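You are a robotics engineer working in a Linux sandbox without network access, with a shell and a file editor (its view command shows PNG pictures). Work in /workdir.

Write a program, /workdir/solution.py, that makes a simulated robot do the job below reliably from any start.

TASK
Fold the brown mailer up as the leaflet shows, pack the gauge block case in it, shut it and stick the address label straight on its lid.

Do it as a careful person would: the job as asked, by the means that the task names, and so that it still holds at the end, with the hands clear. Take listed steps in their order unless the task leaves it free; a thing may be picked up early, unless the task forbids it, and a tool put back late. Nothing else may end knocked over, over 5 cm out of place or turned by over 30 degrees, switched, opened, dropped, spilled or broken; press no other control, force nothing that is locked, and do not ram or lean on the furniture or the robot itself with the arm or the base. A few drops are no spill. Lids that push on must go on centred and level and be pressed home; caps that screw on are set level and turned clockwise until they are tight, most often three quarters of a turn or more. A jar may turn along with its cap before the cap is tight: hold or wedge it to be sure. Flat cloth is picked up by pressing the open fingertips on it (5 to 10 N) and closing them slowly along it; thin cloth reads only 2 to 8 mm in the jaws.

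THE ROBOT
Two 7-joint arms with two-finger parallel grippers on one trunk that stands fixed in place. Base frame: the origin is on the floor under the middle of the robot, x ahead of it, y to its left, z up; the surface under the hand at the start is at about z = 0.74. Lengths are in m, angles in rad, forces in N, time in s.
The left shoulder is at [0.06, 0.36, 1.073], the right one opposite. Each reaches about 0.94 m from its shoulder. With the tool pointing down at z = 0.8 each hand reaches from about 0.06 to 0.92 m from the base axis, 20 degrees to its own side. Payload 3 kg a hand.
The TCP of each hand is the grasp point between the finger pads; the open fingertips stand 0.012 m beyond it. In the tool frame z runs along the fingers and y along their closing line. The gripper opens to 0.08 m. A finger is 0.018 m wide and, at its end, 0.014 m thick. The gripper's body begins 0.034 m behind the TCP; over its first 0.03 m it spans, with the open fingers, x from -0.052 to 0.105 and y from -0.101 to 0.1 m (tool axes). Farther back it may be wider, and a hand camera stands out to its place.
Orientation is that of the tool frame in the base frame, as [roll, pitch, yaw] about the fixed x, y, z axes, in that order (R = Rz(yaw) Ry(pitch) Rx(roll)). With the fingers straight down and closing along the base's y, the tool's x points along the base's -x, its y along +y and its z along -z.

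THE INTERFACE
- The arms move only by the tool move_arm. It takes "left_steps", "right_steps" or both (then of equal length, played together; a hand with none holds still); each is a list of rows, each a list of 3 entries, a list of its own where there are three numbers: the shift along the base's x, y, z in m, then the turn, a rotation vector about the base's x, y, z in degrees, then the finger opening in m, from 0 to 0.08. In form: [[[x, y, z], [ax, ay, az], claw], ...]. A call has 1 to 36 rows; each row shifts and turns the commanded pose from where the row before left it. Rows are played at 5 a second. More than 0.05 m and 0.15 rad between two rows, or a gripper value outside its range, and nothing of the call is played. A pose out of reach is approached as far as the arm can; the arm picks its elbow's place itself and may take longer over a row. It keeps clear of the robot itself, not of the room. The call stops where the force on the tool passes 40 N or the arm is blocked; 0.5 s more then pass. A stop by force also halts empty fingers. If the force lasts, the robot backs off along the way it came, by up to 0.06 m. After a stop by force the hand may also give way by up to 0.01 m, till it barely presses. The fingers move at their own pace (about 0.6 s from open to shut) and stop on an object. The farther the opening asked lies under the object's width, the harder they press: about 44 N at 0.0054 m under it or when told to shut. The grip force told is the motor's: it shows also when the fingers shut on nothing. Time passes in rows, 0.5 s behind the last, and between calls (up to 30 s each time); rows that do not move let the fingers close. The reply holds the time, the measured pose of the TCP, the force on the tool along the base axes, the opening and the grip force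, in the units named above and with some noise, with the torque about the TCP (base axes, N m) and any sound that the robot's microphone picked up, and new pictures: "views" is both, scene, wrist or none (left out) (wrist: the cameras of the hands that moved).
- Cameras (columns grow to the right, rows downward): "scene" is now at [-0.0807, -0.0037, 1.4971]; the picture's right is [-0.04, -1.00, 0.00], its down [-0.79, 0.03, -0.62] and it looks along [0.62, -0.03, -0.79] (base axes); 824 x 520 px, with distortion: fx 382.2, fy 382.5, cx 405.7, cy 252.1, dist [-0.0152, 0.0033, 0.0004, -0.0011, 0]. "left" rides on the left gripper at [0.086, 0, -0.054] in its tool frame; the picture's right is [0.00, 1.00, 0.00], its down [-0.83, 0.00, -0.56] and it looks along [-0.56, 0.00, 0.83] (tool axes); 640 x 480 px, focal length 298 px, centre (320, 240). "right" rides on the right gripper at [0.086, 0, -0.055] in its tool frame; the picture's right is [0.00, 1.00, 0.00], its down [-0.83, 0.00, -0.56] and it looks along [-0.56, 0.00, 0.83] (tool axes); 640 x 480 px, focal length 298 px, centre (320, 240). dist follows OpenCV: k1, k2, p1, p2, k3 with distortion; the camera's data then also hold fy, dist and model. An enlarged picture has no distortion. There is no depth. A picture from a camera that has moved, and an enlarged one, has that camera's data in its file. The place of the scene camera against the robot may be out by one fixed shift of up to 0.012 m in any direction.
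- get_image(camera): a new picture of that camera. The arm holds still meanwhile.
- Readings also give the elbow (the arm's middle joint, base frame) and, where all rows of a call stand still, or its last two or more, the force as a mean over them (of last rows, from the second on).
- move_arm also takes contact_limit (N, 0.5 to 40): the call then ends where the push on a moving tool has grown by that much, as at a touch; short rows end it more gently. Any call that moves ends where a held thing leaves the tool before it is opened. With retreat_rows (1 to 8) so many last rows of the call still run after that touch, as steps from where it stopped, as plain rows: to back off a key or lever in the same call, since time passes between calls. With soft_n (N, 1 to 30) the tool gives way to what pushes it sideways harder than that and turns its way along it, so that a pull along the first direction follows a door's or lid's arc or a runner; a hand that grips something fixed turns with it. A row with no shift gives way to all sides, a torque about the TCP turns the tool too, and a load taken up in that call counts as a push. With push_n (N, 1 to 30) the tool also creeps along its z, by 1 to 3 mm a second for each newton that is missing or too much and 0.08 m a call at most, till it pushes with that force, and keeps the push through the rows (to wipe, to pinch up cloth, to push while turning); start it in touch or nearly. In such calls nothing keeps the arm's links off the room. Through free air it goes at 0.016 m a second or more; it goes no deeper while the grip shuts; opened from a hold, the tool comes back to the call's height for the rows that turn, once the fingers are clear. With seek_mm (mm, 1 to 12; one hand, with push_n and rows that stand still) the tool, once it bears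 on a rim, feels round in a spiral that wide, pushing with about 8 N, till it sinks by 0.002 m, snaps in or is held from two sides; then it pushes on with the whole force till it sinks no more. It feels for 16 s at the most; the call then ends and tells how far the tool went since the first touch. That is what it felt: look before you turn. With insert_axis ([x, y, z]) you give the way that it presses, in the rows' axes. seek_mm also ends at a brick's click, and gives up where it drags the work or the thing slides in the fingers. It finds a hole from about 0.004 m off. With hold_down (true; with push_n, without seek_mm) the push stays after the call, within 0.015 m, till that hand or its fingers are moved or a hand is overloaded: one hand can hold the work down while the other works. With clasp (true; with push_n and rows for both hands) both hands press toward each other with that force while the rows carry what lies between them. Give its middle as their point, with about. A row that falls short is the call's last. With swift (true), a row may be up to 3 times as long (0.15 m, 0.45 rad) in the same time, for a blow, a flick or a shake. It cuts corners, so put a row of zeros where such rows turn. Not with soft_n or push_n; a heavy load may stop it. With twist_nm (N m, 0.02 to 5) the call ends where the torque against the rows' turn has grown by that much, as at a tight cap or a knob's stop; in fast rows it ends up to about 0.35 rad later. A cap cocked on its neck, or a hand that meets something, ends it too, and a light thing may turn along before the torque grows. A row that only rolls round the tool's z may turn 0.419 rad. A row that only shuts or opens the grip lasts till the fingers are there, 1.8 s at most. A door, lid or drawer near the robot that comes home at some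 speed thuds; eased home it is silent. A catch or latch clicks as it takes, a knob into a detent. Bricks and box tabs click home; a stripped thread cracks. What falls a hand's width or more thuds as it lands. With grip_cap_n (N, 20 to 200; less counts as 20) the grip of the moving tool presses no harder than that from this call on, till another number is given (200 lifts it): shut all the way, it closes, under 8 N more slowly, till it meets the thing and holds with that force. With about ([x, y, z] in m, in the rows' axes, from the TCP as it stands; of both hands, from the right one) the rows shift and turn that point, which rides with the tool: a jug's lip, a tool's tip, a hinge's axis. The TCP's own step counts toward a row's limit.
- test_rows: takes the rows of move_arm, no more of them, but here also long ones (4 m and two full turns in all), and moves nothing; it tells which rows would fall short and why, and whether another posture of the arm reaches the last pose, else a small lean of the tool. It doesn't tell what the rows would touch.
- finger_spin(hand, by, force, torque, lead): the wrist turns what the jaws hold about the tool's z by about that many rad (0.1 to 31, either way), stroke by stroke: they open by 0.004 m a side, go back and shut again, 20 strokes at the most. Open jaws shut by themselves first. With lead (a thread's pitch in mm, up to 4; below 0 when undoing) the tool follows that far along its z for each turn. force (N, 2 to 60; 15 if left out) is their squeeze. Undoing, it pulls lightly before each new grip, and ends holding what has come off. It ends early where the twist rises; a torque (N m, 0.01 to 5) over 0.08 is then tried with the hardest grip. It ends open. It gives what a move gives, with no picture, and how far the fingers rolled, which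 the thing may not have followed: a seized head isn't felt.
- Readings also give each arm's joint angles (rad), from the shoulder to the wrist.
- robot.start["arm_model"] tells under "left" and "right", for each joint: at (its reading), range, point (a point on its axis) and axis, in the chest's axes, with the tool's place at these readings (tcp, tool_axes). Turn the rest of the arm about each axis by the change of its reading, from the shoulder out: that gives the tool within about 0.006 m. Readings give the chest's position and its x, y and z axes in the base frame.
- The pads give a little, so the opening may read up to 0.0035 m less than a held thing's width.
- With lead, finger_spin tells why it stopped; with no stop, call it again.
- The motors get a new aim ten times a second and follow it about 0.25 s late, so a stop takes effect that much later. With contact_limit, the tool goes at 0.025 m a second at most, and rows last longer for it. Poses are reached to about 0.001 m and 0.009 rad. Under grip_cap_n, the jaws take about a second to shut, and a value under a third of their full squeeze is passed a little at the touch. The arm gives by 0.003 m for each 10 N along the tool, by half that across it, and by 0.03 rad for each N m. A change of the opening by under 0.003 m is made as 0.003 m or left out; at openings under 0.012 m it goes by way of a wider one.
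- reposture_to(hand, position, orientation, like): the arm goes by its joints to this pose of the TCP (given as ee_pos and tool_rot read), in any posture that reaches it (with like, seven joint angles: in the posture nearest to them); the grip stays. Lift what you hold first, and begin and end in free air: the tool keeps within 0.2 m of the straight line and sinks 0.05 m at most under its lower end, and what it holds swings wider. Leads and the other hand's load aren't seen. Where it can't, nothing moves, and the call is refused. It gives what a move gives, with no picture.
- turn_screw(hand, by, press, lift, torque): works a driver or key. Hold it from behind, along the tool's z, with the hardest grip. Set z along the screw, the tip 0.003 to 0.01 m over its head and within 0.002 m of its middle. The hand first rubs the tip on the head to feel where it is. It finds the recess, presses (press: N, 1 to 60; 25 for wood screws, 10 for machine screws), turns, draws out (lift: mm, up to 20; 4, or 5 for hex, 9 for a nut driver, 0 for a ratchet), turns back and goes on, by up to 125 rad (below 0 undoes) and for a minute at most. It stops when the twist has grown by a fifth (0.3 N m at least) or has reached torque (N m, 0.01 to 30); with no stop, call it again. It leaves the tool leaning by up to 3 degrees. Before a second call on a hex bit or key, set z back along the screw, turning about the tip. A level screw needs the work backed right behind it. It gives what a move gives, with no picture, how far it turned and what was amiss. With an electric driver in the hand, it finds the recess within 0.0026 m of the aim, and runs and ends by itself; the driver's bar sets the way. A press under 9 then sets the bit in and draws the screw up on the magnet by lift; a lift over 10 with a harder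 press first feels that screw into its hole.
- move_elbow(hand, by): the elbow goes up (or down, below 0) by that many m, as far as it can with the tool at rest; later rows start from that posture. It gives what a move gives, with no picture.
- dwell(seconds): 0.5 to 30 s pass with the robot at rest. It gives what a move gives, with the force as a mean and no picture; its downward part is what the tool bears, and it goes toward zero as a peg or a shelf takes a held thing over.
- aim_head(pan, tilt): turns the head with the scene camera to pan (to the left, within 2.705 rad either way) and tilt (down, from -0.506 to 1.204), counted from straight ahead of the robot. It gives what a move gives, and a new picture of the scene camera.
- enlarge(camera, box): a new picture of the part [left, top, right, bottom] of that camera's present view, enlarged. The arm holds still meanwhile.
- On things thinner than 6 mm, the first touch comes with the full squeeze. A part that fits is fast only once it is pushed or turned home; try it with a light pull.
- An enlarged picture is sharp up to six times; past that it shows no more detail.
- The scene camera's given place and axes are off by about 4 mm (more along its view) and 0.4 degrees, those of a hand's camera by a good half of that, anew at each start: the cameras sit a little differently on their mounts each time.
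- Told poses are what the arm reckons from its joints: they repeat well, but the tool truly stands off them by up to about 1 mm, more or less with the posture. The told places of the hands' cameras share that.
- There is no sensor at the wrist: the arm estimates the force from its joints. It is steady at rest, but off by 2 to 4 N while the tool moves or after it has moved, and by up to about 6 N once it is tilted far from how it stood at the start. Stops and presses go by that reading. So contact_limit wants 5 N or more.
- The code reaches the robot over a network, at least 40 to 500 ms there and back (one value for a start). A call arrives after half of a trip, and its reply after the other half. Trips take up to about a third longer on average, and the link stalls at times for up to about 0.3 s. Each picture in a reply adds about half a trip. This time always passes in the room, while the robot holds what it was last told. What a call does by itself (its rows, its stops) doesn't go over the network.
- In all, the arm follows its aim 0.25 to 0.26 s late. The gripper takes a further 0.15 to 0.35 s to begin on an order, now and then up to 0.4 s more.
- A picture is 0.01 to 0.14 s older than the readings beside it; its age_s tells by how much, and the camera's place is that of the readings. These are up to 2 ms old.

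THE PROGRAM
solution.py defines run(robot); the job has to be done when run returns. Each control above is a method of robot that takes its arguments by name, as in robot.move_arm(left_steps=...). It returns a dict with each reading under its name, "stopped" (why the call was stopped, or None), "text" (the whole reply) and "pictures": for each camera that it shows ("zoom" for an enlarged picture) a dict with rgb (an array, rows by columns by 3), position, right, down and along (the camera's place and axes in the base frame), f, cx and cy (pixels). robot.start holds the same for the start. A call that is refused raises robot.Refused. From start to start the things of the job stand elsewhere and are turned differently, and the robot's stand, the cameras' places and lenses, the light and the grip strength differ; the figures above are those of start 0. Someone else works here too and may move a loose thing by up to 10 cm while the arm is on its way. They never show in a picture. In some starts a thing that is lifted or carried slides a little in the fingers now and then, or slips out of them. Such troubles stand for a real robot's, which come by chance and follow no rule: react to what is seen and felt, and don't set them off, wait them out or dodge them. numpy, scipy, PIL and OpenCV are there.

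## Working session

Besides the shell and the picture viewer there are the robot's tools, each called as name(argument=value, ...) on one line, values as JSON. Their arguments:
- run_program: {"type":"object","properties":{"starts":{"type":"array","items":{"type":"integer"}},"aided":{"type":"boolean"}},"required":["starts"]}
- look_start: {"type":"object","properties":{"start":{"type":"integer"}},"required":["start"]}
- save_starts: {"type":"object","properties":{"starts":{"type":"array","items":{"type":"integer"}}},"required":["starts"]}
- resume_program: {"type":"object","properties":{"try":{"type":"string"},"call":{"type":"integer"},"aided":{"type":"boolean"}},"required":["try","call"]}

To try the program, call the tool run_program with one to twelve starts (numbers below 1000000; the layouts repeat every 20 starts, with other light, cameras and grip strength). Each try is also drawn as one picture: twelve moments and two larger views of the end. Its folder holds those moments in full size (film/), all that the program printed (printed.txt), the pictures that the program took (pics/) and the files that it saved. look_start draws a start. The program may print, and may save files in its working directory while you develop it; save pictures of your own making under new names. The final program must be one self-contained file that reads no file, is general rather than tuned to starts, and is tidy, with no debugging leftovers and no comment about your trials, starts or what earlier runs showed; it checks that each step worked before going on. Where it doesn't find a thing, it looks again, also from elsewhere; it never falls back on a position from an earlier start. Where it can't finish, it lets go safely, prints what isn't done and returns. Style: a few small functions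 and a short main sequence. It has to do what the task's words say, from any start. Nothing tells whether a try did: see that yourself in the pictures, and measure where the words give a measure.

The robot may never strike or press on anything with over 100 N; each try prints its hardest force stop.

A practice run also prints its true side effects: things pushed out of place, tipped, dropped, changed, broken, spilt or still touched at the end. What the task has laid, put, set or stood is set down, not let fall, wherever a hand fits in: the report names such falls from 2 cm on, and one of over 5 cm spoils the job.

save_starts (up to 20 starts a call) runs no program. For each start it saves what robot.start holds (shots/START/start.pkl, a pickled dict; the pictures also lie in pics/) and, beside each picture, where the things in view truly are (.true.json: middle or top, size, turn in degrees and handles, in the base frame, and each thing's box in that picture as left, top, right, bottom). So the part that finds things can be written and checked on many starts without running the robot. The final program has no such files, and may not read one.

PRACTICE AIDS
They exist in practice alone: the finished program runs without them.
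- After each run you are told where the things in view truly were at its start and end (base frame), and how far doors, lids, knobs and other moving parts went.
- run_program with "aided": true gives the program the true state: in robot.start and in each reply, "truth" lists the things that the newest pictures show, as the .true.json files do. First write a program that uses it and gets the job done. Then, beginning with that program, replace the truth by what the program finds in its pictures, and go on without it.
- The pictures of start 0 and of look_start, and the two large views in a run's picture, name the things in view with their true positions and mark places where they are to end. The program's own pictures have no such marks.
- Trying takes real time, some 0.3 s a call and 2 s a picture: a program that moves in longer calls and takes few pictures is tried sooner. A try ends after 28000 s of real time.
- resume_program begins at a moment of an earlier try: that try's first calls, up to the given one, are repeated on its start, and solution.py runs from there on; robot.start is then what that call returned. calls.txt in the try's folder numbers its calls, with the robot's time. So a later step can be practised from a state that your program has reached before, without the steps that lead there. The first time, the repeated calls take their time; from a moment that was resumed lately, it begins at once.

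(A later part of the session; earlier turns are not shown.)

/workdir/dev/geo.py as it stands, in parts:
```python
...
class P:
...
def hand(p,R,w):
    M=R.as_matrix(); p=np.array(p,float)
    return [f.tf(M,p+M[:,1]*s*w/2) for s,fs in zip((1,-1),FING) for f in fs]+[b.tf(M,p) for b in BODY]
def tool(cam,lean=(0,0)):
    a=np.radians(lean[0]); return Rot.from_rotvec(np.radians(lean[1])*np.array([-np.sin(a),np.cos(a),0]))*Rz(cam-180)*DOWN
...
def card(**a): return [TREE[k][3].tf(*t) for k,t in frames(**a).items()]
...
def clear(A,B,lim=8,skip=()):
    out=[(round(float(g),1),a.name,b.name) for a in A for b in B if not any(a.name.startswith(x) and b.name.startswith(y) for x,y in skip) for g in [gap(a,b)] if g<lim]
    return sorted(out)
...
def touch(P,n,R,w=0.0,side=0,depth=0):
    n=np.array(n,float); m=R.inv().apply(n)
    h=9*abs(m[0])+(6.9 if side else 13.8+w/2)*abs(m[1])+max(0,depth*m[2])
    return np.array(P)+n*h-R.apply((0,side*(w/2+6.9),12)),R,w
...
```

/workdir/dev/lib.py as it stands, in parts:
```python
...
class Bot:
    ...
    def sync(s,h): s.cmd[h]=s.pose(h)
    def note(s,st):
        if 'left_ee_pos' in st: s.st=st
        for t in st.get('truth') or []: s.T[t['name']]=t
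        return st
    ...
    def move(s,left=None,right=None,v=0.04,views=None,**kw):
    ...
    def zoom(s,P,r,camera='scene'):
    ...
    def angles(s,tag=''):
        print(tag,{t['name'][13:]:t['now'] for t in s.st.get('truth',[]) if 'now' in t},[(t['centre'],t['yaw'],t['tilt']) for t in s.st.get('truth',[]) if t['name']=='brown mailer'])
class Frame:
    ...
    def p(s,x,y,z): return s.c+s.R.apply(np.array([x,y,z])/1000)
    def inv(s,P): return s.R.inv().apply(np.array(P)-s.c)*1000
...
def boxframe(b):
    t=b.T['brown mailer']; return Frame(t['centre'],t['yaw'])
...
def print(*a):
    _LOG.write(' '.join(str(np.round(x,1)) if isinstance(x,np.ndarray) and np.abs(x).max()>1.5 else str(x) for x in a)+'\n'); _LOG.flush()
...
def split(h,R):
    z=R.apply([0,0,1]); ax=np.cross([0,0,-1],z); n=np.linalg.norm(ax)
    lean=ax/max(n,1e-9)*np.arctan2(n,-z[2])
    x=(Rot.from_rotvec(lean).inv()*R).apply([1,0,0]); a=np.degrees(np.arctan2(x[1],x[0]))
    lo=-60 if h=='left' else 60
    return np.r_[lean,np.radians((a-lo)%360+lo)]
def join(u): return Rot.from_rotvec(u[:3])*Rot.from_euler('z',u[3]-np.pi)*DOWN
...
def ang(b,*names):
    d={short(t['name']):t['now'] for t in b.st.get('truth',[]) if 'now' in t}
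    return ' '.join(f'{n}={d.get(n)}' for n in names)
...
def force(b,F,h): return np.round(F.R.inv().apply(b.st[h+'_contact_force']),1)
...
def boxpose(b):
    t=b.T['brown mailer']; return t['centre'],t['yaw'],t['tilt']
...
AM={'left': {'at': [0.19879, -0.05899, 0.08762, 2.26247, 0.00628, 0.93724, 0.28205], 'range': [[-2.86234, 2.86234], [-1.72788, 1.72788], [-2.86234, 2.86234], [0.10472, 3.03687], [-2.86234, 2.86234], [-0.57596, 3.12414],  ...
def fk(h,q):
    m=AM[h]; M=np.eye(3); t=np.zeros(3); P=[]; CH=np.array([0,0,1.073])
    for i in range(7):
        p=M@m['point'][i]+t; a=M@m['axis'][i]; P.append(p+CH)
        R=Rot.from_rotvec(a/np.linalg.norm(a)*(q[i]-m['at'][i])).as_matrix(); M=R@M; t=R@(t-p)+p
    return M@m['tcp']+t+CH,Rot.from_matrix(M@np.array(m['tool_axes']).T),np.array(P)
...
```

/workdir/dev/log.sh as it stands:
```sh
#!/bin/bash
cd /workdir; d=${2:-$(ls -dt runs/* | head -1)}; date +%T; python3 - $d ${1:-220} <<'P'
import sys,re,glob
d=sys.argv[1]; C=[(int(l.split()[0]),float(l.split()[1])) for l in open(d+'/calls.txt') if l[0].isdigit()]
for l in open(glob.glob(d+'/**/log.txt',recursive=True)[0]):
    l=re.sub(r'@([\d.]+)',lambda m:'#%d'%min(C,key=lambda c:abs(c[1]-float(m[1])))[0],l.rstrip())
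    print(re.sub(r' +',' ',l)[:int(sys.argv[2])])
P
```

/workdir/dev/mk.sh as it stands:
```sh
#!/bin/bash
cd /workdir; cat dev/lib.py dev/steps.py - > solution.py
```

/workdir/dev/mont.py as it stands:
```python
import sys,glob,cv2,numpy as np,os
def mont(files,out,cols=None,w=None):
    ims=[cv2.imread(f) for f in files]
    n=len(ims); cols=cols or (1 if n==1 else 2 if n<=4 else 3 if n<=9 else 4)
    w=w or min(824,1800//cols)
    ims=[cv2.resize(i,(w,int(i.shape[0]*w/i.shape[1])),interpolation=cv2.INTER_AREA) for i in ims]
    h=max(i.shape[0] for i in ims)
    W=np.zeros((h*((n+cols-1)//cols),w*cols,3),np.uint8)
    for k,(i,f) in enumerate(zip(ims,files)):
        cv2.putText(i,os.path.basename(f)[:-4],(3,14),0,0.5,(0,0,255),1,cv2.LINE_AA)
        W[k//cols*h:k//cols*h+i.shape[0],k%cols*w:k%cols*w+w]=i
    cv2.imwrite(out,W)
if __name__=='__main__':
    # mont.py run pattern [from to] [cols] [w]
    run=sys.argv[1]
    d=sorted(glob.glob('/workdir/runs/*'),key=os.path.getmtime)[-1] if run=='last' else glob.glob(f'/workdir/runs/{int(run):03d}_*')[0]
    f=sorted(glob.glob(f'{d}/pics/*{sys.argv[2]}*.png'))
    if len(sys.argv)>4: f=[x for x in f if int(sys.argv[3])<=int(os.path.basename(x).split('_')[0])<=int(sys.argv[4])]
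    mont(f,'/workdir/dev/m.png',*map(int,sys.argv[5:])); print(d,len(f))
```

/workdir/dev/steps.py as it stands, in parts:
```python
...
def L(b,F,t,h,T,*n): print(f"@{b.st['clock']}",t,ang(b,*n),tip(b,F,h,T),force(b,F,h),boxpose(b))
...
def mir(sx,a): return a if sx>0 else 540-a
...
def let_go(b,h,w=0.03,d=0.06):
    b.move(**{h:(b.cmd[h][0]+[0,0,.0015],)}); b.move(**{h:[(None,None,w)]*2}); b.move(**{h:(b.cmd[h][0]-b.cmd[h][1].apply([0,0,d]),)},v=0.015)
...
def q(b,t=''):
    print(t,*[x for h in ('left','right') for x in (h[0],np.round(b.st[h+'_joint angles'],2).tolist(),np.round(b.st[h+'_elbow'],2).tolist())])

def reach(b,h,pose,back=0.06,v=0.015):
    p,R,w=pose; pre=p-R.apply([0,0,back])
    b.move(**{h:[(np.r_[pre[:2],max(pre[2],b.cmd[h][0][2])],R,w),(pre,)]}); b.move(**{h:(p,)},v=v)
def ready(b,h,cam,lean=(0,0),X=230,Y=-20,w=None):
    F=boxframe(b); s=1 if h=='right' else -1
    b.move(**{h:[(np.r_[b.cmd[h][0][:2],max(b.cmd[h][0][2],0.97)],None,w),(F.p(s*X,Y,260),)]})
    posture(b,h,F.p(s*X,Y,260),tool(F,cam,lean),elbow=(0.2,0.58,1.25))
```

```bash
cd /workdir; dev/log.sh 130
```

```text
15:48:57
 BW=81 FW=88 LFE=90 LIW=132 LLW=0 LOW=90 LWT=19 L=1 RBE=90 RFE=89 RIW=1 ROW=0 TF=1 ([0.372, -0.06, 0.741], -90.0, 0)
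STOPPED stopped in row 3 (left hand): the held thing left the tool; the commanded pose is now the
#152 press LOW=90.0 LWT=69.2 LIW=108.8 LFE=89.5 LBE=None BW=81.9 [-85.2 -23.4 8.1] [-5.9 0.8 25.4] ([0.372, -0.059, 0.742], -90.0,
0.0108 5.7
#153 cap LOW=90.0 LWT=71.2 LIW=109.0 LFE=89.5 LBE=None BW=82.2 [-85.9 -23.5 7.9] [-6.1 -0.5 26.4] ([0.372, -0.059, 0.742], -90.0, 
0.0088 28.4
#154 wiggle LOW=90.4 LWT=72.7 LIW=107.5 LFE=89.8 LBE=None BW=82.3 [-85.3 -23.5 7.7] [-6.7 1. 27.1] ([0.372, -0.059, 0.742], -90.0,
0.0092 21.4
 >> heard: click, click
#155 open moving LOW=90.5 LWT=81.4 LIW=99.0 LFE=90.0 LBE=None BW=83.1 [-84.2 -23.4 6.8] [-2.3 1.5 21.5] ([0.372, -0.06, 0.741], -9
0.0132 0.0
#157 again LOW=90.5 LWT=87.8 LIW=92.8 LFE=90.0 LBE=None BW=88.0 [-83.9 -23.7 6.1] [-3.1 -0.7 18.8] ([0.372, -0.059, 0.741], -90.0,
0.0132 0.5
#160 done LOW=89.4 LWT=86.3 LIW=92.9 LFE=89.4 LBE=None BW=88.1 [-85.4 -24. 79. ] [-1. -0.7 -0.7] ([0.372, -0.059, 0.742], -90.0, 0
0.02 0.0
 l [-1.13, 1.26, 1.56, 2.71, -1.45, 1.28, 1.57] [0.26, 0.6, 1.17] r [1.94, 0.06, -1.18, 2.83, 1.8, 0.39, -2.55] [0.11, -0.29, 1.39
 l [-1.76, 1.16, 1.96, 2.9, -0.83, 0.83, -0.56] [0.08, 0.65, 1.23] r [1.33, -1.35, -1.04, 2.82, -1.0, 1.52, 1.05] [0.06, -0.67, 1.
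 BW=88 FW=88 LFE=89 LIW=93 LLW=0 LOW=89 LWT=86 L=1 RBE=90 RFE=89 RIW=1 ROW=0 TF=1 ([0.372, -0.059, 0.741], -90.0, 0)
grip 0.0028 [-4. -3.3 18. ] ([0.372, -0.06, 0.742], -90.0, 1)
#177 in ROW=0.0 RWT=-0.4 RIW=0.4 RFE=88.9 RBE=89.8 BW=88.2 [192.5 -24.3 0.5] [4. 2.1 0.5] ([0.372, -0.058, 0.742], -90.0, 1)
#178 72 ROW=-0.1 RWT=10.4 RIW=62.8 RFE=88.9 RBE=89.8 BW=88.2 [156.8 -24.3 49.6] [4.5 0.1 5. ] ([0.371, -0.057, 0.742], -90.0, 0)
#179 rest ROW=0.5 RWT=2.7 RIW=29.1 RFE=88.9 RBE=89.8 BW=88.2 [198.4 -23.7 13.6] [-0.7 -0.1 1.3] ([0.371, -0.059, 0.742], -90.0, 0)
#180 40 ROW=9.3 RWT=10.0 RIW=47.9 RFE=88.9 RBE=89.8 BW=88.2 [163.9 -24.4 45.5] [ 1.6 0.9 -2.7] ([0.372, -0.059, 0.742], -90.0, 0)
#181 60 ROW=25.3 RWT=12.6 RIW=53.5 RFE=88.9 RBE=89.8 BW=88.2 [138.2 -24.2 67.3] [ 1.9 1.2 -1.4] ([0.372, -0.059, 0.742], -90.0, 1)
#182 82 ROW=51.2 RWT=14.0 RIW=60.0 RFE=88.9 RBE=89.8 BW=88.2 [ 99.3 -23.6 79.9] [ 1.4 0.8 -0.8] ([0.372, -0.059, 0.742], -90.0, 0)
#183 110 ROW=76.7 RWT=14.5 RIW=65.8 RFE=88.9 RBE=89.8 BW=88.2 [ 62.9 -24. 73.1] [1.2 2.2 2.3] ([0.371, -0.059, 0.742], -90.0, 0)
#184 90 ROW=90.5 RWT=16.6 RIW=83.0 RFE=90.0 RBE=90.1 BW=88.2 [ 39.6 -23.8 52.8] [1. 1.5 3.1] ([0.371, -0.059, 0.742], -90.0, 0)
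#185 115 ROW=89.6 RWT=15.1 RIW=106.2 RFE=89.5 RBE=90.0 BW=88.3 [ 40.7 -23.7 39.4] [-1.5 0.1 3.1] ([0.371, -0.059, 0.742], -90.0, 0
#187 36 ROW=89.6 RWT=None RIW=117.4 RFE=89.5 RBE=90.0 BW=88.3 [ 34.7 -24.4 31.7] [-1.7 1.8 2. ] ([0.371, -0.059, 0.742], -90.0, 0)
#188 24 ROW=90.1 RWT=None RIW=138.1 RFE=89.6 RBE=89.6 BW=88.3 [ 41. -24.2 24.2] [-1.9 1.1 1.1] ([0.371, -0.06, 0.742], -90.0, 0)
STOPPED stopped in row 3 (right hand): the held thing left the tool; the commanded pose is now the
STOPPED stopped in row 2 (right hand): the held thing left the tool; the commanded pose is now the
#196 press ROW=89.7 RWT=None RIW=107.9 RFE=89.5 RBE=89.5 BW=88.6 [ 85.9 -23.2 7.6] [ 0.7 -4.2 31.5] ([0.371, -0.061, 0.741], -90.0
0.0108 4.8
#197 cap ROW=89.8 RWT=None RIW=108.1 RFE=89.5 RBE=89.5 BW=88.6 [ 86.1 -23.2 7.6] [ 2.8 -4.3 33.4] ([0.371, -0.061, 0.742], -90.0, 
0.01 19.9
 >> heard: click, click
#198 wiggle ROW=90.4 RWT=None RIW=99.2 RFE=89.8 RBE=89.8 BW=88.8 [ 86.1 -23. 6.5] [ 3.1 -1.1 27.6] ([0.371, -0.06, 0.742], -90.0, 
0.0092 21.0
#199 open moving ROW=90.6 RWT=None RIW=91.4 RFE=90.1 RBE=90.1 BW=89.0 [ 85.4 -23.1 5.5] [ 3.9 -1.3 23. ] ([0.371, -0.06, 0.741], -
0.0132 0.1
#200 press ROW=90.6 RWT=None RIW=91.4 RFE=90.1 RBE=90.1 BW=89.1 [ 85.4 -23.1 5.5] [ 3.9 -1.4 23.1] ([0.371, -0.06, 0.741], -90.0, 
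0.0132 0.0
#201 cap ROW=89.9 RWT=None RIW=91.1 RFE=89.5 RBE=89.5 BW=89.2 [ 86.2 -22.9 5.5] [ 2.4 -0.7 24.4] ([0.371, -0.06, 0.742], -90.0, 0)
0.0092 27.3
#202 wiggle ROW=90.4 RWT=None RIW=91.0 RFE=89.8 RBE=89.8 BW=89.2 [ 85.8 -22.7 5.5] [ 3.7 -1.6 23.8] ([0.371, -0.06, 0.742], -90.0,
0.0092 20.5
#203 open moving ROW=90.5 RWT=None RIW=90.8 RFE=90.1 RBE=90.1 BW=89.2 [ 85.3 -22.9 5.7] [ 1.2 -1.1 22.8] ([0.371, -0.06, 0.742], -
0.0132 0.1
#204 press ROW=90.5 RWT=None RIW=90.8 RFE=90.1 RBE=90.1 BW=89.3 [ 85.4 -22.9 5.7] [ 1.3 -1.1 22.7] ([0.371, -0.06, 0.742], -90.0, 
0.0132 0.0
#205 cap ROW=90.2 RWT=None RIW=90.7 RFE=89.7 RBE=89.7 BW=89.3 [ 85.9 -22.8 5.7] [ 3.1 -1. 23.9] ([0.371, -0.06, 0.742], -90.0, 0)
0.0092 25.3
#206 wiggle ROW=90.2 RWT=None RIW=90.6 RFE=89.7 RBE=89.7 BW=89.3 [ 85.7 -22.7 5.7] [ 3.8 -0.7 23.3] ([0.371, -0.06, 0.742], -90.0,
0.0092 25.0
#207 open moving ROW=90.5 RWT=None RIW=90.3 RFE=90.1 RBE=90.1 BW=89.4 [ 85.3 -22.6 5.7] [ 1.3 -0.9 22.9] ([0.371, -0.06, 0.742], -
0.0132 0.0
#209 again ROW=90.4 RWT=None RIW=90.4 RFE=89.8 RBE=89.8 BW=89.4 [ 84.6 -23.2 5.7] [ 0.5 -3.3 20.5] ([0.371, -0.061, 0.741], -90.0,
0.0132 0.1
#212 done ROW=89.4 RWT=None RIW=90.4 RFE=89.4 RBE=89.4 BW=89.4 [ 85.4 -23.7 79.1] [ 0.1 -0. -1.5] ([0.371, -0.061, 0.742], -90.0, 
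0.02 0.1
 l [-0.06, 0.38, 0.69, 2.79, -0.59, -0.29, -0.44] [0.24, 0.32, 1.34] r [1.01, -0.31, -0.86, 2.99, -0.6, 0.43, 0.73] [0.09, -0.43, 
 BW=89 FW=89 LFE=89 LIW=93 LLW=0 LOW=89 LWT=86 L=0 RBE=89 RFE=89 RIW=90 ROW=89 TF=1 ([0.371, -0.061, 0.741], -90.0, 0)
```

```bash
cd /workdir; tail -2 runs/056_start0/calls.txt; ls runs/056_start0/pics | tail -3; f=$(ls runs/056_start0/pics/*zoom.png | tail -1); cp $f dev/m.png; ls start0/pics; ls pics | head
```

```text
220 477.8 s reposture_to
221 478.1 s enlarge
231_zoom.png
269_zoom.json
269_zoom.png
000_left.json
000_left.png
000_right.json
000_right.png
000_scene.json
000_scene.png
```

View /workdir/dev/m.png

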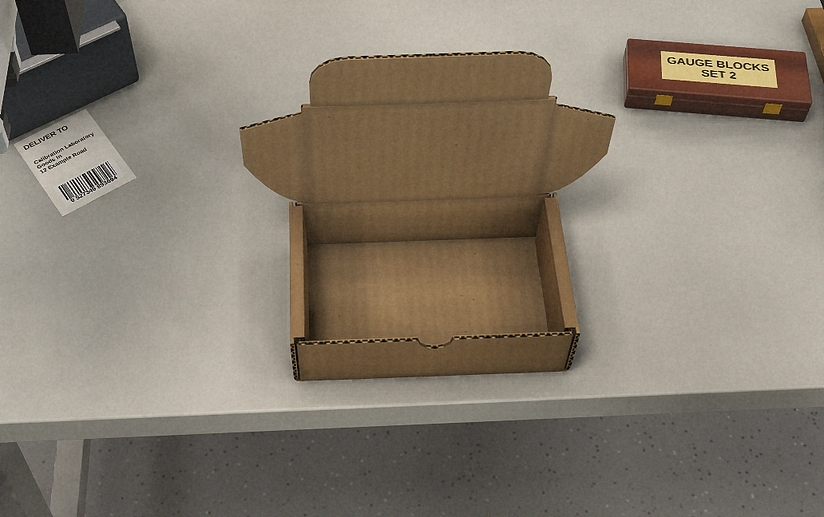

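```bash
cd /workdir/dev; cat > tmp.py <<'E'
from geo import *
BOX=dict(FW=90,BW=90,LFE=90,RFE=90,LBE=90,RBE=90,LOW=90,ROW=90,LWT=90,RWT=90,LIW=90,RIW=90)
def wing(e,r,z):
    e=np.radians(e); n=np.array([np.sin(e),np.cos(e),0]); return np.array([77+r*np.cos(e),52.5-r*np.sin(e),z])+1.4*n,n
for XA,la in((-10,30),(-25,30),(0,40)):
  RA=tool(180,(180,la)); HA=hand(np.array([XA,52.5,178])-RA.apply([0,0,4]),RA,2.8)
  print('A',XA,la,clear(HA,card(**BOX),6,skip=[('tip','TF'),('fin','TF')]))
  for w,side in((0,0),(60,-1),(60,1)):
    for e in (-15,0,30,60,90,120,140,156):
        C=card(**BOX,RLW=max(e,0)); best=[]
        for cam in range(270,361,15):
          for ld in range(270,361,30):
            for ln in (20,35,45):
                R=tool(cam,(ld,ln)); p,R,_=touch(*wing(e,34,118),R,w,side,12)
                H=hand(p,R,w); g=clear(H,C,25,skip=[('tip','RLW')]); g2=clear(H,HA,60)
                best.append((min(g[0][0] if g else 25,(g2[0][0] if g2 else 60)/2.5),cam,ld,ln,g[:1],g2[:1]))
        best.sort(reverse=True); print(' ',w,side,e,best[0],[b[1:4] for b in best[1:4]])
    if XA!=-10: break
  break
E
time python3 tmp.py
```

```text
A -10 30 []
  0 0 -15 (13.0, 270, 360, 45, [(13.0, 'fin+', 'RLW')], []) [(270, 360, 35), (285, 360, 45), (345, 360, 45)]
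  0 0 0 (6.0, 360, 360, 45, [(6.0, 'fin+', 'RLW')], []) [(345, 360, 45), (330, 360, 45), (315, 360, 45)]
  0 0 30 (12.1, 300, 360, 45, [(12.1, 'fin+', 'RLW')], []) [(270, 360, 45), (360, 360, 45), (315, 360, 45)]
  0 0 60 (16.6, 330, 360, 45, [(16.6, 'fin+', 'RLW')], []) [(270, 360, 45), (345, 360, 45), (285, 360, 45)]
  0 0 90 (18.0, 315, 360, 45, [(18.0, 'fin+', 'RLW')], [(58.6, 'body', 'black')]) [(300, 360, 45), (345, 330, 45), (345, 360, 45)]
  0 0 120 (16.3, 360, 300, 45, [(16.3, 'fin-', 'RLW')], [(41.8, 'black', 'black')]) [(360, 330, 45), (345, 330, 45), (300, 330, 45)]
  0 0 140 (13.8, 345, 330, 45, [(13.8, 'fin-', 'RLW')], [(36.8, 'body', 'black')]) [(300, 300, 45), (315, 300, 45), (360, 300, 45)]
  0 0 156 (11.3, 330, 300, 45, [(11.3, 'tip-', 'L')], [(28.4, 'mid', 'black')]) [(330, 330, 45), (345, 330, 45), (345, 300, 45)]
  60 -1 -15 (16.8, 345, 360, 45, [(16.8, 'fin-', 'RLW')], []) [(345, 360, 35), (330, 360, 45), (360, 360, 45)]
  60 -1 0 (10.2, 315, 360, 45, [(10.2, 'fin-', 'RLW')], [(56.4, 'tip+', 'black')]) [(330, 360, 45), (300, 360, 45), (330, 360, 35)]
  60 -1 30 (15.0, 300, 360, 45, [(15.0, 'fin-', 'RLW')], [(49.1, 'tip+', 'black')]) [(315, 360, 45), (285, 360, 45), (360, 360, 45)]
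  60 -1 60 (15.9, 315, 360, 45, [(15.9, 'fin-', 'RLW')], [(50.9, 'body', 'black')]) [(300, 360, 45), (330, 360, 45), (345, 360, 45)]
  60 -1 90 (16.3, 345, 360, 45, [(16.3, 'fin-', 'RLW')], []) [(330, 360, 45), (360, 360, 45), (315, 360, 45)]
  60 -1 120 (14.8, 360, 330, 45, [(14.8, 'fin-', 'RLW')], [(57.3, 'black', 'black')]) [(360, 300, 45), (330, 300, 45), (345, 330, 45)]
  60 -1 140 (12.88, 330, 300, 45, [(14.6, 'fin-', 'RLW')], [(32.2, 'mid', 'fin-')]) [(345, 330, 45), (360, 300, 45), (330, 330, 45)]
  60 -1 156 (11.68, 360, 270, 45, [(14.4, 'fin-', 'RLW')], [(29.2, 'black', 'body')]) [(345, 270, 45), (315, 330, 45), (315, 300, 45)]
  60 1 -15 (12.1, 345, 360, 45, [(12.1, 'fin+', 'RLW')], []) [(270, 360, 45), (270, 360, 35), (330, 360, 45)]
  60 1 0 (7.2, 330, 360, 45, [(7.2, 'fin+', 'RLW')], []) [(315, 360, 45), (300, 360, 45), (360, 360, 45)]
  60 1 30 (12.2, 300, 360, 45, [(12.2, 'fin+', 'RLW')], []) [(315, 360, 45), (285, 360, 45), (270, 360, 45)]
  60 1 60 (14.6, 285, 360, 45, [(14.6, 'fin+', 'RLW')], []) [(345, 360, 45), (330, 360, 45), (360, 360, 45)]
  60 1 90 (16.3, 345, 360, 45, [(16.3, 'fin+', 'RLW')], []) [(330, 360, 45), (315, 360, 45), (360, 360, 45)]
  60 1 120 (16.3, 315, 330, 45, [(16.3, 'fin+', 'RLW')], [(43.0, 'body', 'black')]) [(360, 330, 45), (300, 330, 45), (345, 330, 45)]
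  60 1 140 (13.76, 330, 300, 45, [(15.4, 'fin+', 'RLW')], [(34.4, 'body', 'fin+')]) [(300, 270, 45), (285, 300, 45), (315, 330, 45)]
  60 1 156 (12.4, 270, 330, 45, [(12.4, 'fin+', 'RLW')], [(31.8, 'body', 'tip+')]) [(285, 300, 45), (300, 300, 45), (300, 330, 45)]
real	0m5.029s
user	0m4.965s
sys	0m0.087s
```

```bash
cd /workdir; cat >> dev/steps.py <<'E'
def wing(sx,e,r,z):
    e=np.radians(e); n=np.array([sx*np.sin(e),np.cos(e),0]); return np.array([sx*(77+r*np.cos(e)),53.5-r*np.sin(e),z])+1.4*n,n
def grip_tuck(b,sx,X=10,Y=54.5,press=2.5):
    F=boxframe(b); h='right' if sx>0 else 'left'; c=mir(sx,0); R=tool(F,c,(c,28))
    reach(b,h,(F.p(sx*X,Y,174),R,.035)); b.move(**{h:[(None,None,0.0)]*2}); b.move(**{h:(F.p(sx*X,Y,174-press),)},v=0.001)
    print('grip',b.st[h+'_gripper_width'],force(b,F,h),boxpose(b),ang(b,'L','TF'))
def wings(b,sx,top=156):
    F=boxframe(b); h='right' if sx>0 else 'left'; mv=lambda way,**k:b.move(**{h:way},**k); n=h[0].upper(); T=(0,0,12)
    def Q(e):
        c=mir(sx,np.interp(e,[30,150],[360,320])); return touch(F,*wing(sx,e,33,116),tool(F,c,(c,38)),0,0,12)
    reach(b,h,Q(-24)); b.zoom(F.p(sx*40,50,110),0.13)
    for a0,a1 in((-24,12),(12,48),(48,90),(90,132),(132,top)):
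        mv([Q(a) for a in np.linspace(a0,a1,(a1-a0)//6+1)[1:]]); L(b,F,a1,h,T,n+'LW','L','TF')
    b.note(b.r.dwell(seconds=5)); b.zoom(F.p(sx*40,50,110),0.13)
    mv([Q(a) for a in range(top-8,75,-8)]); mv((b.cmd[h][0]-b.cmd[h][1].apply([0,0,.06]),),v=.02); L(b,F,'rest',h,T,n+'LW','L','TF')
E
dev/mk.sh <<'E'
def run(robot):
    b=Bot(robot); z=lambda:(b.zoom(np.array([.40,-.06,.82]),0.17),b.angles())
    z(); F=boxframe(b)
    ready(b,'left',180,(180,28)); ready(b,'right',0,(0,38)); q(b)
    grip_tuck(b,-1); wings(b,1); q(b); let_go(b,'left')
    ready(b,'left',180,(180,38)); ready(b,'right',0,(0,28)); z()
    grip_tuck(b,1); wings(b,-1); q(b); let_go(b,'right')
    ready(b,'left',180); ready(b,'right',0); z()
E
```

```text
(no output)
```

resume_program(try="056_start0", call=221, aided=true)

```text
start 0: the program crashed; ended at 512 s after 18 calls; force stops 0; side effects: mailer flap is still touched; mailer right dust is still touched; picture: runs/057_start0/film.png
truly, at the start (base frame, m): brown mailer middle [0.465, -0.039, 0.741], turned -104.0 degrees; gauge block case middle [0.558, -0.265, 0.752], turned -106.0 degrees; brown mailer inside top [0.469, -0.04, 0.743], turned -104.0 degrees; address label middle [0.559, 0.198, 0.815], turned -59.0 degrees; label feeder middle [0.596, 0.221, 0.777], turned -59.0 degrees; brown mailer left inner wall middle [0.506, 0.124, 0.741], turned to 0.0 degrees (shut 90.0, open 0.0); brown mailer right wall top middle [0.43, -0.176, 0.741], turned to 0.0 degrees (shut 90.0, open 0.0); brown mailer right inner wall middle [0.424, -0.202, 0.741], turned to 0.0 degrees (shut 90.0, open 0.0); brown mailer right back ear middle [0.512, -0.162, 0.741], turned to 0.0 degrees (shut 90.0, open 0.0); brown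 mailer left wall top middle [0.499, 0.097, 0.741], turned to 0.0 degrees (shut 90.0, open 0.0); brown mailer right outer wall middle [0.437, -0.149, 0.741], turned to -0.0 degrees (shut 90.0, open 0.0); brown mailer left outer wall middle [0.492, 0.07, 0.741], turned to -0.0 degrees (shut 90.0, open 0.0); small round plug gauge middle [0.48, -0.407, 0.786], turned -90.0 degrees; brown mailer right lid wing middle [0.591, -0.169, 0.741], turned to 0.0 degrees (shut 90.0, open 0.0); brown mailer left back ear middle [0.564, 0.046, 0.741], turned to 0.0 degrees (shut 90.0, open 0.0); brown mailer right front ear middle [0.365, -0.125, 0.741], turned to -0.0 degrees (shut 90.0, open 0.0)
truly, at the end (base frame, m): brown mailer middle [0.368, -0.06, 0.743], turned -90.0 degrees; gauge block case middle [0.552, -0.295, 0.752], turned -99.0 degrees; brown mailer inside top [0.372, -0.06, 0.744], turned -90.0 degrees; address label middle [0.506, 0.189, 0.741], turned -58.0 degrees; brown mailer tuck flap middle [0.426, -0.06, 0.913], turned to 1.7 degrees (shut 90.0, open 0.0); brown mailer right lid wing middle [0.41, -0.126, 0.843], turned to 127.4 degrees (shut 90.0, open 0.0); brown mailer lid middle [0.424, -0.06, 0.841], turned to -0.2 degrees (shut 90.0, open 0.0); brown mailer right wall top middle [0.369, -0.145, 0.792], turned to 88.7 degrees (shut 90.0, open 0.0); brown mailer right inner wall middle [0.369, -0.141, 0.768], turned to 90.5 degrees (shut 90.0, open 0.0); brown mailer right outer wall middle [0.368, -0.148, 0.768], turned to 89.4 degrees (shut 90.0, open 0.0); brown mailer right back ear middle [0.398, -0.145, 0.765], turned to 89.4 degrees (shut 90.0, open 0.0); brown mailer left lid wing middle [0.424, 0.034, 0.843], turned to 0.1 degrees (shut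 90.0, open 0.0); brown mailer back wall middle [0.421, -0.06, 0.766], turned to 89.7 degrees (shut 90.0, open 0.0); brown mailer front wall middle [0.316, -0.06, 0.768], turned to 89.4 degrees (shut 90.0, open 0.0); brown mailer left wall top middle [0.37, 0.025, 0.792], turned to 86.0 degrees (shut 90.0, open 0.0); brown mailer left back ear middle [0.399, 0.025, 0.765], turned to 89.4 degrees (shut 90.0, open 0.0)
truly, parts that move: brown mailer left inner wall turns from 90 (shut) to 0 (open) degrees: 0 at the start, 0 to 132.4 on the way, 93.2 at the end; brown mailer right wall top turns from 90 (shut) to 0 (open) degrees: 0 at the start, 0 to 88.8 on the way, 88.7 at the end; brown mailer right inner wall turns from 90 (shut) to 0 (open) degrees: 0 at the start, 0 to 138.1 on the way, 90.5 at the end; brown mailer right back ear turns from 90 (shut) to 0 (open) degrees: 0 at the start, 0 to 90.3 on the way, 89.4 at the end; brown mailer left wall top turns from 90 (shut) to 0 (open) degrees: 0 at the start, 0 to 87.8 on the way, 86 at the end; brown mailer right outer wall turns from 90 (shut) to 0 (open) degrees: -0 at the start, -0.1 to 90.7 on the way, 89.4 at the end; brown mailer left outer wall turns from 90 (shut) to 0 (open) degrees: -0 at the start, -0 to 90.6 on the way, 89.4 at the end; brown mailer right lid wing turns from 90 (shut) to 0 (open) degrees: 0 at the start, 0 to 127.4 on the way, 127.4 at the end
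Traceback (most recent call last):
  File "solution.py", line 377, in run
    grip_tuck(b,-1); wings(b,1); q(b); let_go(b,'left')
                     ~~~~~^^^^^
  File "solution.py", line 370, in wings
    mv([Q(a) for a in np.linspace(a0,a1,(a1-a0)//6+1)[1:]]); L(b,F,a1,h,T,n+'LW','L','TF')
    ~~^^^^^^^^^^^^^^^^^^^^^^^^^^^^^^^^^^^^^^^^^^^^^^^^^^^^^
  File "solution.py", line 365, in <lambda>
    F=boxframe(b); h='right' if sx>0 else 'left'; mv=lambda way,**k:b.move(**{h:way},**k); n=h[0].upper(); T=(0,0,12)
                                                                    ~~~~~~^^^^^^^^^^^^^^^
  File "solution.py", line 61, in move
    if why: q(s); raise SystemError('blocked')
                  ^^^^^^^^^^^^^^^^^^^^^^^^^^^^
SystemError: blocked
```

```bash
cd /workdir; dev/log.sh 150; python3 dev/mont.py last zoom 0 999 3 560
```

```text
16:00:10
 LFE=89 LIW=93 LLW=0 LOW=89 LWT=86 RBE=89 RFE=89 RIW=90 RLW=0 ROW=89 RWT=89 TF=1 ([0.371, -0.061, 0.741], -90.0, 0)
 l [-1.76, 1.16, 1.97, 2.9, -0.83, 0.83, -0.56] [0.08, 0.65, 1.23] r [-2.32, 1.18, 2.01, 2.97, -0.42, 0.93, -1.22] [-0.07, -0.62, 1.23]
grip 0.0024 [-1. 0. 5.8] ([0.371, -0.061, 0.742], -90.0, 0) L=0.3 TF=0.4
#235 12 RLW=8.3 L=0.2 TF=0.0 [112.2 62.6 116.2] [-1.8 5.7 1.1] ([0.371, -0.061, 0.742], -90.0, 0)
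#236 48 RLW=39.8 L=-1.2 TF=0.8 [112.2 39.9 116.4] [0.3 5.3 1.6] ([0.368, -0.06, 0.742], -92.0, 0)
#237 90 RLW=88.3 L=-1.5 TF=1.5 [ 90.6 20.4 116.7] [1. 3.9 0.2] ([0.367, -0.06, 0.742], -91.0, 0)
#238 132 RLW=127.3 L=-0.2 TF=1.6 [ 63.8 21.3 117.5] [ 2.6 0.2 -0.2] ([0.368, -0.06, 0.743], -90.0, 1)
 >> right hand out of reach, approached as far as the arm can: row 1 (row 1: joint 6 at its end (1 is at the shoulder); short by 0.004 m and 0.035 rad
OFF right [-0.0054 -0.0118 0.0015] 5.9 ['right hand out of reach, approached as far as the arm can: row 1 (row 1: joint 6 at its end (1 is at the shou
 l [-0.57, 0.73, 1.24, 2.38, -0.88, 0.33, -0.27] [0.3, 0.42, 1.29] r [-0.76, 0.48, 1.2, 2.99, 0.05, -0.57, -0.76] [0.24, -0.42, 1.34]
/workdir/runs/057_start0 3
```

```bash
cd /workdir/dev; cat > tmp.py <<'E'
import os; os.chdir('/tmp')
exec(open('/workdir/dev/lib.py').read()); import builtins; P=builtins.print
np.set_printoptions(precision=2)
def J(h,q):
    p,R,_=fk(h,q); out=[]
    for i in range(7):
        d=np.zeros(7); d[i]=1e-5; a,B,_=fk(h,q+d); out.append(np.r_[a-p,(B*R.inv()).as_rotvec()]/1e-5)
    return np.array(out).T
def track(h,q,way,k=0,q0=None,W=np.ones(7)):
    q=np.array(q,float)
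    for p1,R1 in way:
        p0,R0,_=fk(h,q); n=30
        for i in range(1,n+1):
            p=p0+(p1-p0)*i/n; R=Rot.from_rotvec((R1*R0.inv()).as_rotvec()*i/n)*R0
            for it in range(2):
                a,B,_=fk(h,q); j=J(h,q); pi=(W[:,None]*j.T)@np.linalg.inv(j@(W[:,None]*j.T)+1e-6*np.eye(6))
                q+=pi@np.r_[p-a,(R*B.inv()).as_rotvec()]
                if k: q+=k/60*(np.eye(7)-pi@j)@(q0-q)
    return q
F=Frame((.371,-.061),-90); R=tool(F,180,(180,28)); p=F.p(-10,54.5,174); pre=p-R.apply([0,0,.06])
q=[-1.76, 1.16, 1.97, 2.9, -0.83, 0.83, -0.56]
way=[(np.r_[pre[:2],1.0],R),(pre,R),(p,R)]
P('real [-0.57, 0.73, 1.24, 2.38, -0.88, 0.33, -0.27] [0.3, 0.42, 1.29]')
for k in (0,.1,.3,1):
    r=track('left',q,way,k,np.array(AM['left']['at'])); P(k,r,fk('left',r)[2][3])
E
python3 tmp.py
```

```text
real [-0.57, 0.73, 1.24, 2.38, -0.88, 0.33, -0.27] [0.3, 0.42, 1.29]
0 [-0.57  0.73  1.24  2.38 -0.88  0.33 -0.26] [0.3  0.42 1.29]
0.1 [-0.55  0.69  1.23  2.39 -0.81  0.3  -0.31] [0.29 0.41 1.3 ]
0.3 [-0.52  0.63  1.21  2.41 -0.69  0.26 -0.4 ] [0.28 0.4  1.31]
1 [-0.48  0.56  1.18  2.43 -0.5   0.22 -0.53] [0.27 0.38 1.32]
```

```bash
cd /workdir; cat >> dev/lib.py <<'E'
def chain(h,Q):
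    m=AM[h]; n=len(Q); M=np.tile(np.eye(3),(n,1,1)); t=np.zeros((n,3)); P=[];Ax=[]
    for i in range(7):
        a=np.array(m['axis'][i]); a/=np.linalg.norm(a); c=np.array(m['point'][i])
        P.append(M@c+t); Ax.append(M@a)
        M=M@Rot.from_rotvec(np.outer(Q[:,i]-m['at'][i],a)).as_matrix(); t=P[-1]-M@c
    p=M@m['tcp']+t; P=np.stack(P,1); Ax=np.stack(Ax,1); CH=[0,0,1.073]
    return p+CH,M@np.array(m['tool_axes']).T,P+CH,np.concatenate([np.cross(Ax,p[:,None]-P),Ax],2).transpose(0,2,1)
def istep(h,Q,p,R,damp=1e-5,lim=9):
    a,M,P,J=chain(h,Q); e=np.c_[p-a,(R*Rot.from_matrix(M).inv()).as_rotvec()]; JJ=J@J.transpose(0,2,1)
    d=(J.transpose(0,2,1)@np.linalg.solve(JJ+damp*np.eye(6),e[...,None]))[...,0]
    return Q+d/np.maximum(1,np.abs(d).max(1,keepdims=True)/lim),np.linalg.norm(e,axis=1),P,JJ
def dense(h,way,v=.02):
    out=[way[0][:2]]
    for x in way[1:]:
        p0,R0=out[-1]; p=p0 if x[0] is None else np.array(x[0]); R=R0 if len(x)<2 or x[1] is None else x[1]; u0,u1=split(h,R0),split(h,R)
        n=int(max(1,np.ceil(np.linalg.norm(p-p0)/v),np.ceil(np.linalg.norm(u1-u0)/.08)))
        out+=[(p0+(p-p0)*k/n,join(u0+(u1-u0)*k/n)) for k in range(1,n+1)]
    return out
def plan(h,way,verbose=False):
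    way=dense(h,way); lo,hi=np.array(AM[h]['range']).T; s=1 if h=='left' else -1
    Q=np.array([[-.2-1.2*k,.3+1.2*k,.4+1.2*k,2.4,q5*k,q6,q7] for k in np.linspace(0,1,9) for q5,q6 in((-1.5,1),) for q7 in(-2.8,-1.5,0,1.4)])
    for i in range(25): Q,e,P,JJ=istep(h,Q,*way[0],1e-3 if i<18 else 1e-5,.3)
    Q=Q[e<1e-3]; Q0=Q.copy(); S=np.full((len(Q),4),9.)
    for p,R in way:
        for i in range(2): Q,e,P,JJ=istep(h,Q,p,R,lim=.3)
        S=np.minimum(S,np.c_[np.minimum(Q-lo,hi-Q).min(1)/.3,np.sqrt(np.linalg.eigvalsh(JJ)[:,0].clip(0))/.07,(s*P[:,3,1]-.2)/.15,(P[:,3,2]-1.0)/.1])
    k=np.argmax(S.min(1))
    if verbose: print('plan',h,np.round(Q0[k],2).tolist(),np.round(S[k],2).tolist(),np.round(Q[k],2).tolist())
    return Q0[k],S[k]
def prepare(b,h,way):
    """way[0] is a hover pose"""
    qq,S=plan(h,way,True); p,R=way[0][:2]
    b.note(b.r.reposture_to(hand=h,position=list(map(float,p)),orientation=R.as_euler('xyz').tolist(),like=qq.tolist())); b.sync(h)
E
cd dev; cat > tmp.py <<'E'
import os; os.chdir('/tmp')
exec(open('/workdir/dev/lib.py').read());exec(open('/workdir/dev/steps.py').read()); import builtins; P=print=builtins.print
for bx,by in ((.30,-.04),(0.37,-.06),(.42,-.04),(.47,-.04)):
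  F=Frame((bx,by),-90); P('box',bx,by)
  for sx,h in((1,'right'),(-1,'left')):
   for c1,ln in((320,38),(340,33)):
    def Q(e):
        c=mir(sx,np.interp(e,[30,150],[360,c1])); return touch(F,*wing(sx,e,33,116),tool(F,c,(c,ln)),0,0,12)
    way=[Q(e) for e in range(-24,163,12)]; p,R,_=way[0]
    t=time.time(); plan(h,[(p+[0,0,.12],R)]+way,True)
P(time.time()-t)
E
python3 tmp.py
```

```text
box 0.3 -0.04
plan right [-1.61, 1.2, 1.72, 2.83, -0.95, 0.66, -0.58] [0.32, 0.67, 2.63, 1.27] [-1.3, 1.33, 1.31, 2.94, -2.37, 0.86, 1.06]
plan right [-1.57, 1.2, 1.76, 2.8, -0.99, 0.76, -0.5] [0.45, 1.03, 2.73, 1.98] [-1.24, 1.1, 1.32, 2.85, -2.04, 0.54, 0.62]
plan left [-1.28, 1.13, 1.65, 2.72, -1.11, 0.56, -0.3] [0.82, 1.02, 2.38, 1.37] [-0.92, 1.32, 1.37, 2.78, -2.33, 0.96, 1.28]
plan left [-1.26, 1.1, 1.7, 2.69, -1.08, 0.64, -0.27] [0.99, 1.15, 2.2, 2.09] [-0.88, 1.07, 1.33, 2.69, -2.06, 0.56, 0.89]
box 0.37 -0.06
plan right [-1.5, 1.26, 1.65, 2.63, -0.95, 0.77, -0.66] [0.83, 1.13, 2.85, 1.38] [-1.31, 1.3, 1.31, 2.78, -2.26, 0.72, 0.91]
plan right [-1.47, 1.3, 1.69, 2.6, -1.03, 0.89, -0.57] [0.88, 1.64, 2.85, 1.46] [-1.28, 1.2, 1.3, 2.73, -1.86, 0.57, 0.33]
plan left [-1.11, 1.17, 1.58, 2.5, -1.08, 0.62, -0.37] [1.51, 1.33, 2.19, 1.59] [-0.82, 1.24, 1.35, 2.57, -2.25, 0.81, 1.22]
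plan left [-1.08, 1.21, 1.62, 2.46, -1.14, 0.76, -0.3] [1.53, 1.86, 2.17, 1.57] [-0.82, 1.17, 1.3, 2.51, -1.93, 0.59, 0.67]
box 0.42 -0.04
plan right [-1.33, 1.26, 1.6, 2.46, -0.95, 0.78, -0.66] [1.36, 1.28, 2.68, 1.42] [-1.15, 1.22, 1.31, 2.61, -2.19, 0.63, 0.94]
plan right [-1.31, 1.2, 1.63, 2.45, -0.95, 0.83, -0.63] [1.37, 1.49, 2.45, 1.63] [-1.06, 1.0, 1.23, 2.56, -1.71, 0.36, 0.33]
plan left [-1.1, 1.22, 1.56, 2.38, -1.03, 0.7, -0.49] [1.57, 1.42, 2.25, 1.46] [-0.86, 1.2, 1.31, 2.48, -2.19, 0.69, 1.12]
plan left [-1.07, 1.17, 1.58, 2.36, -1.02, 0.76, -0.46] [1.75, 1.67, 2.06, 1.64] [-0.8, 1.01, 1.22, 2.42, -1.77, 0.4, 0.54]
box 0.47 -0.04
plan right [-1.23, 1.28, 1.57, 2.3, -0.93, 0.83, -0.72] [1.31, 1.4, 2.54, 1.25] [-1.05, 1.15, 1.27, 2.47, -2.11, 0.52, 0.89]
plan right [-1.2, 1.22, 1.59, 2.29, -0.93, 0.87, -0.68] [1.52, 1.73, 2.41, 1.45] [-1.01, 1.03, 1.21, 2.44, -1.56, 0.37, 0.16]
plan left [-1.01, 1.26, 1.53, 2.23, -0.99, 0.76, -0.57] [1.34, 1.53, 2.12, 1.26] [-0.8, 1.14, 1.26, 2.35, -2.11, 0.58, 1.05]
plan left [-0.99, 1.13, 1.53, 2.21, -0.92, 0.77, -0.58] [1.77, 1.45, 1.8, 1.64] [-0.67, 0.89, 1.08, 2.31, -1.53, 0.24, 0.37]
0.0322871208190918
```

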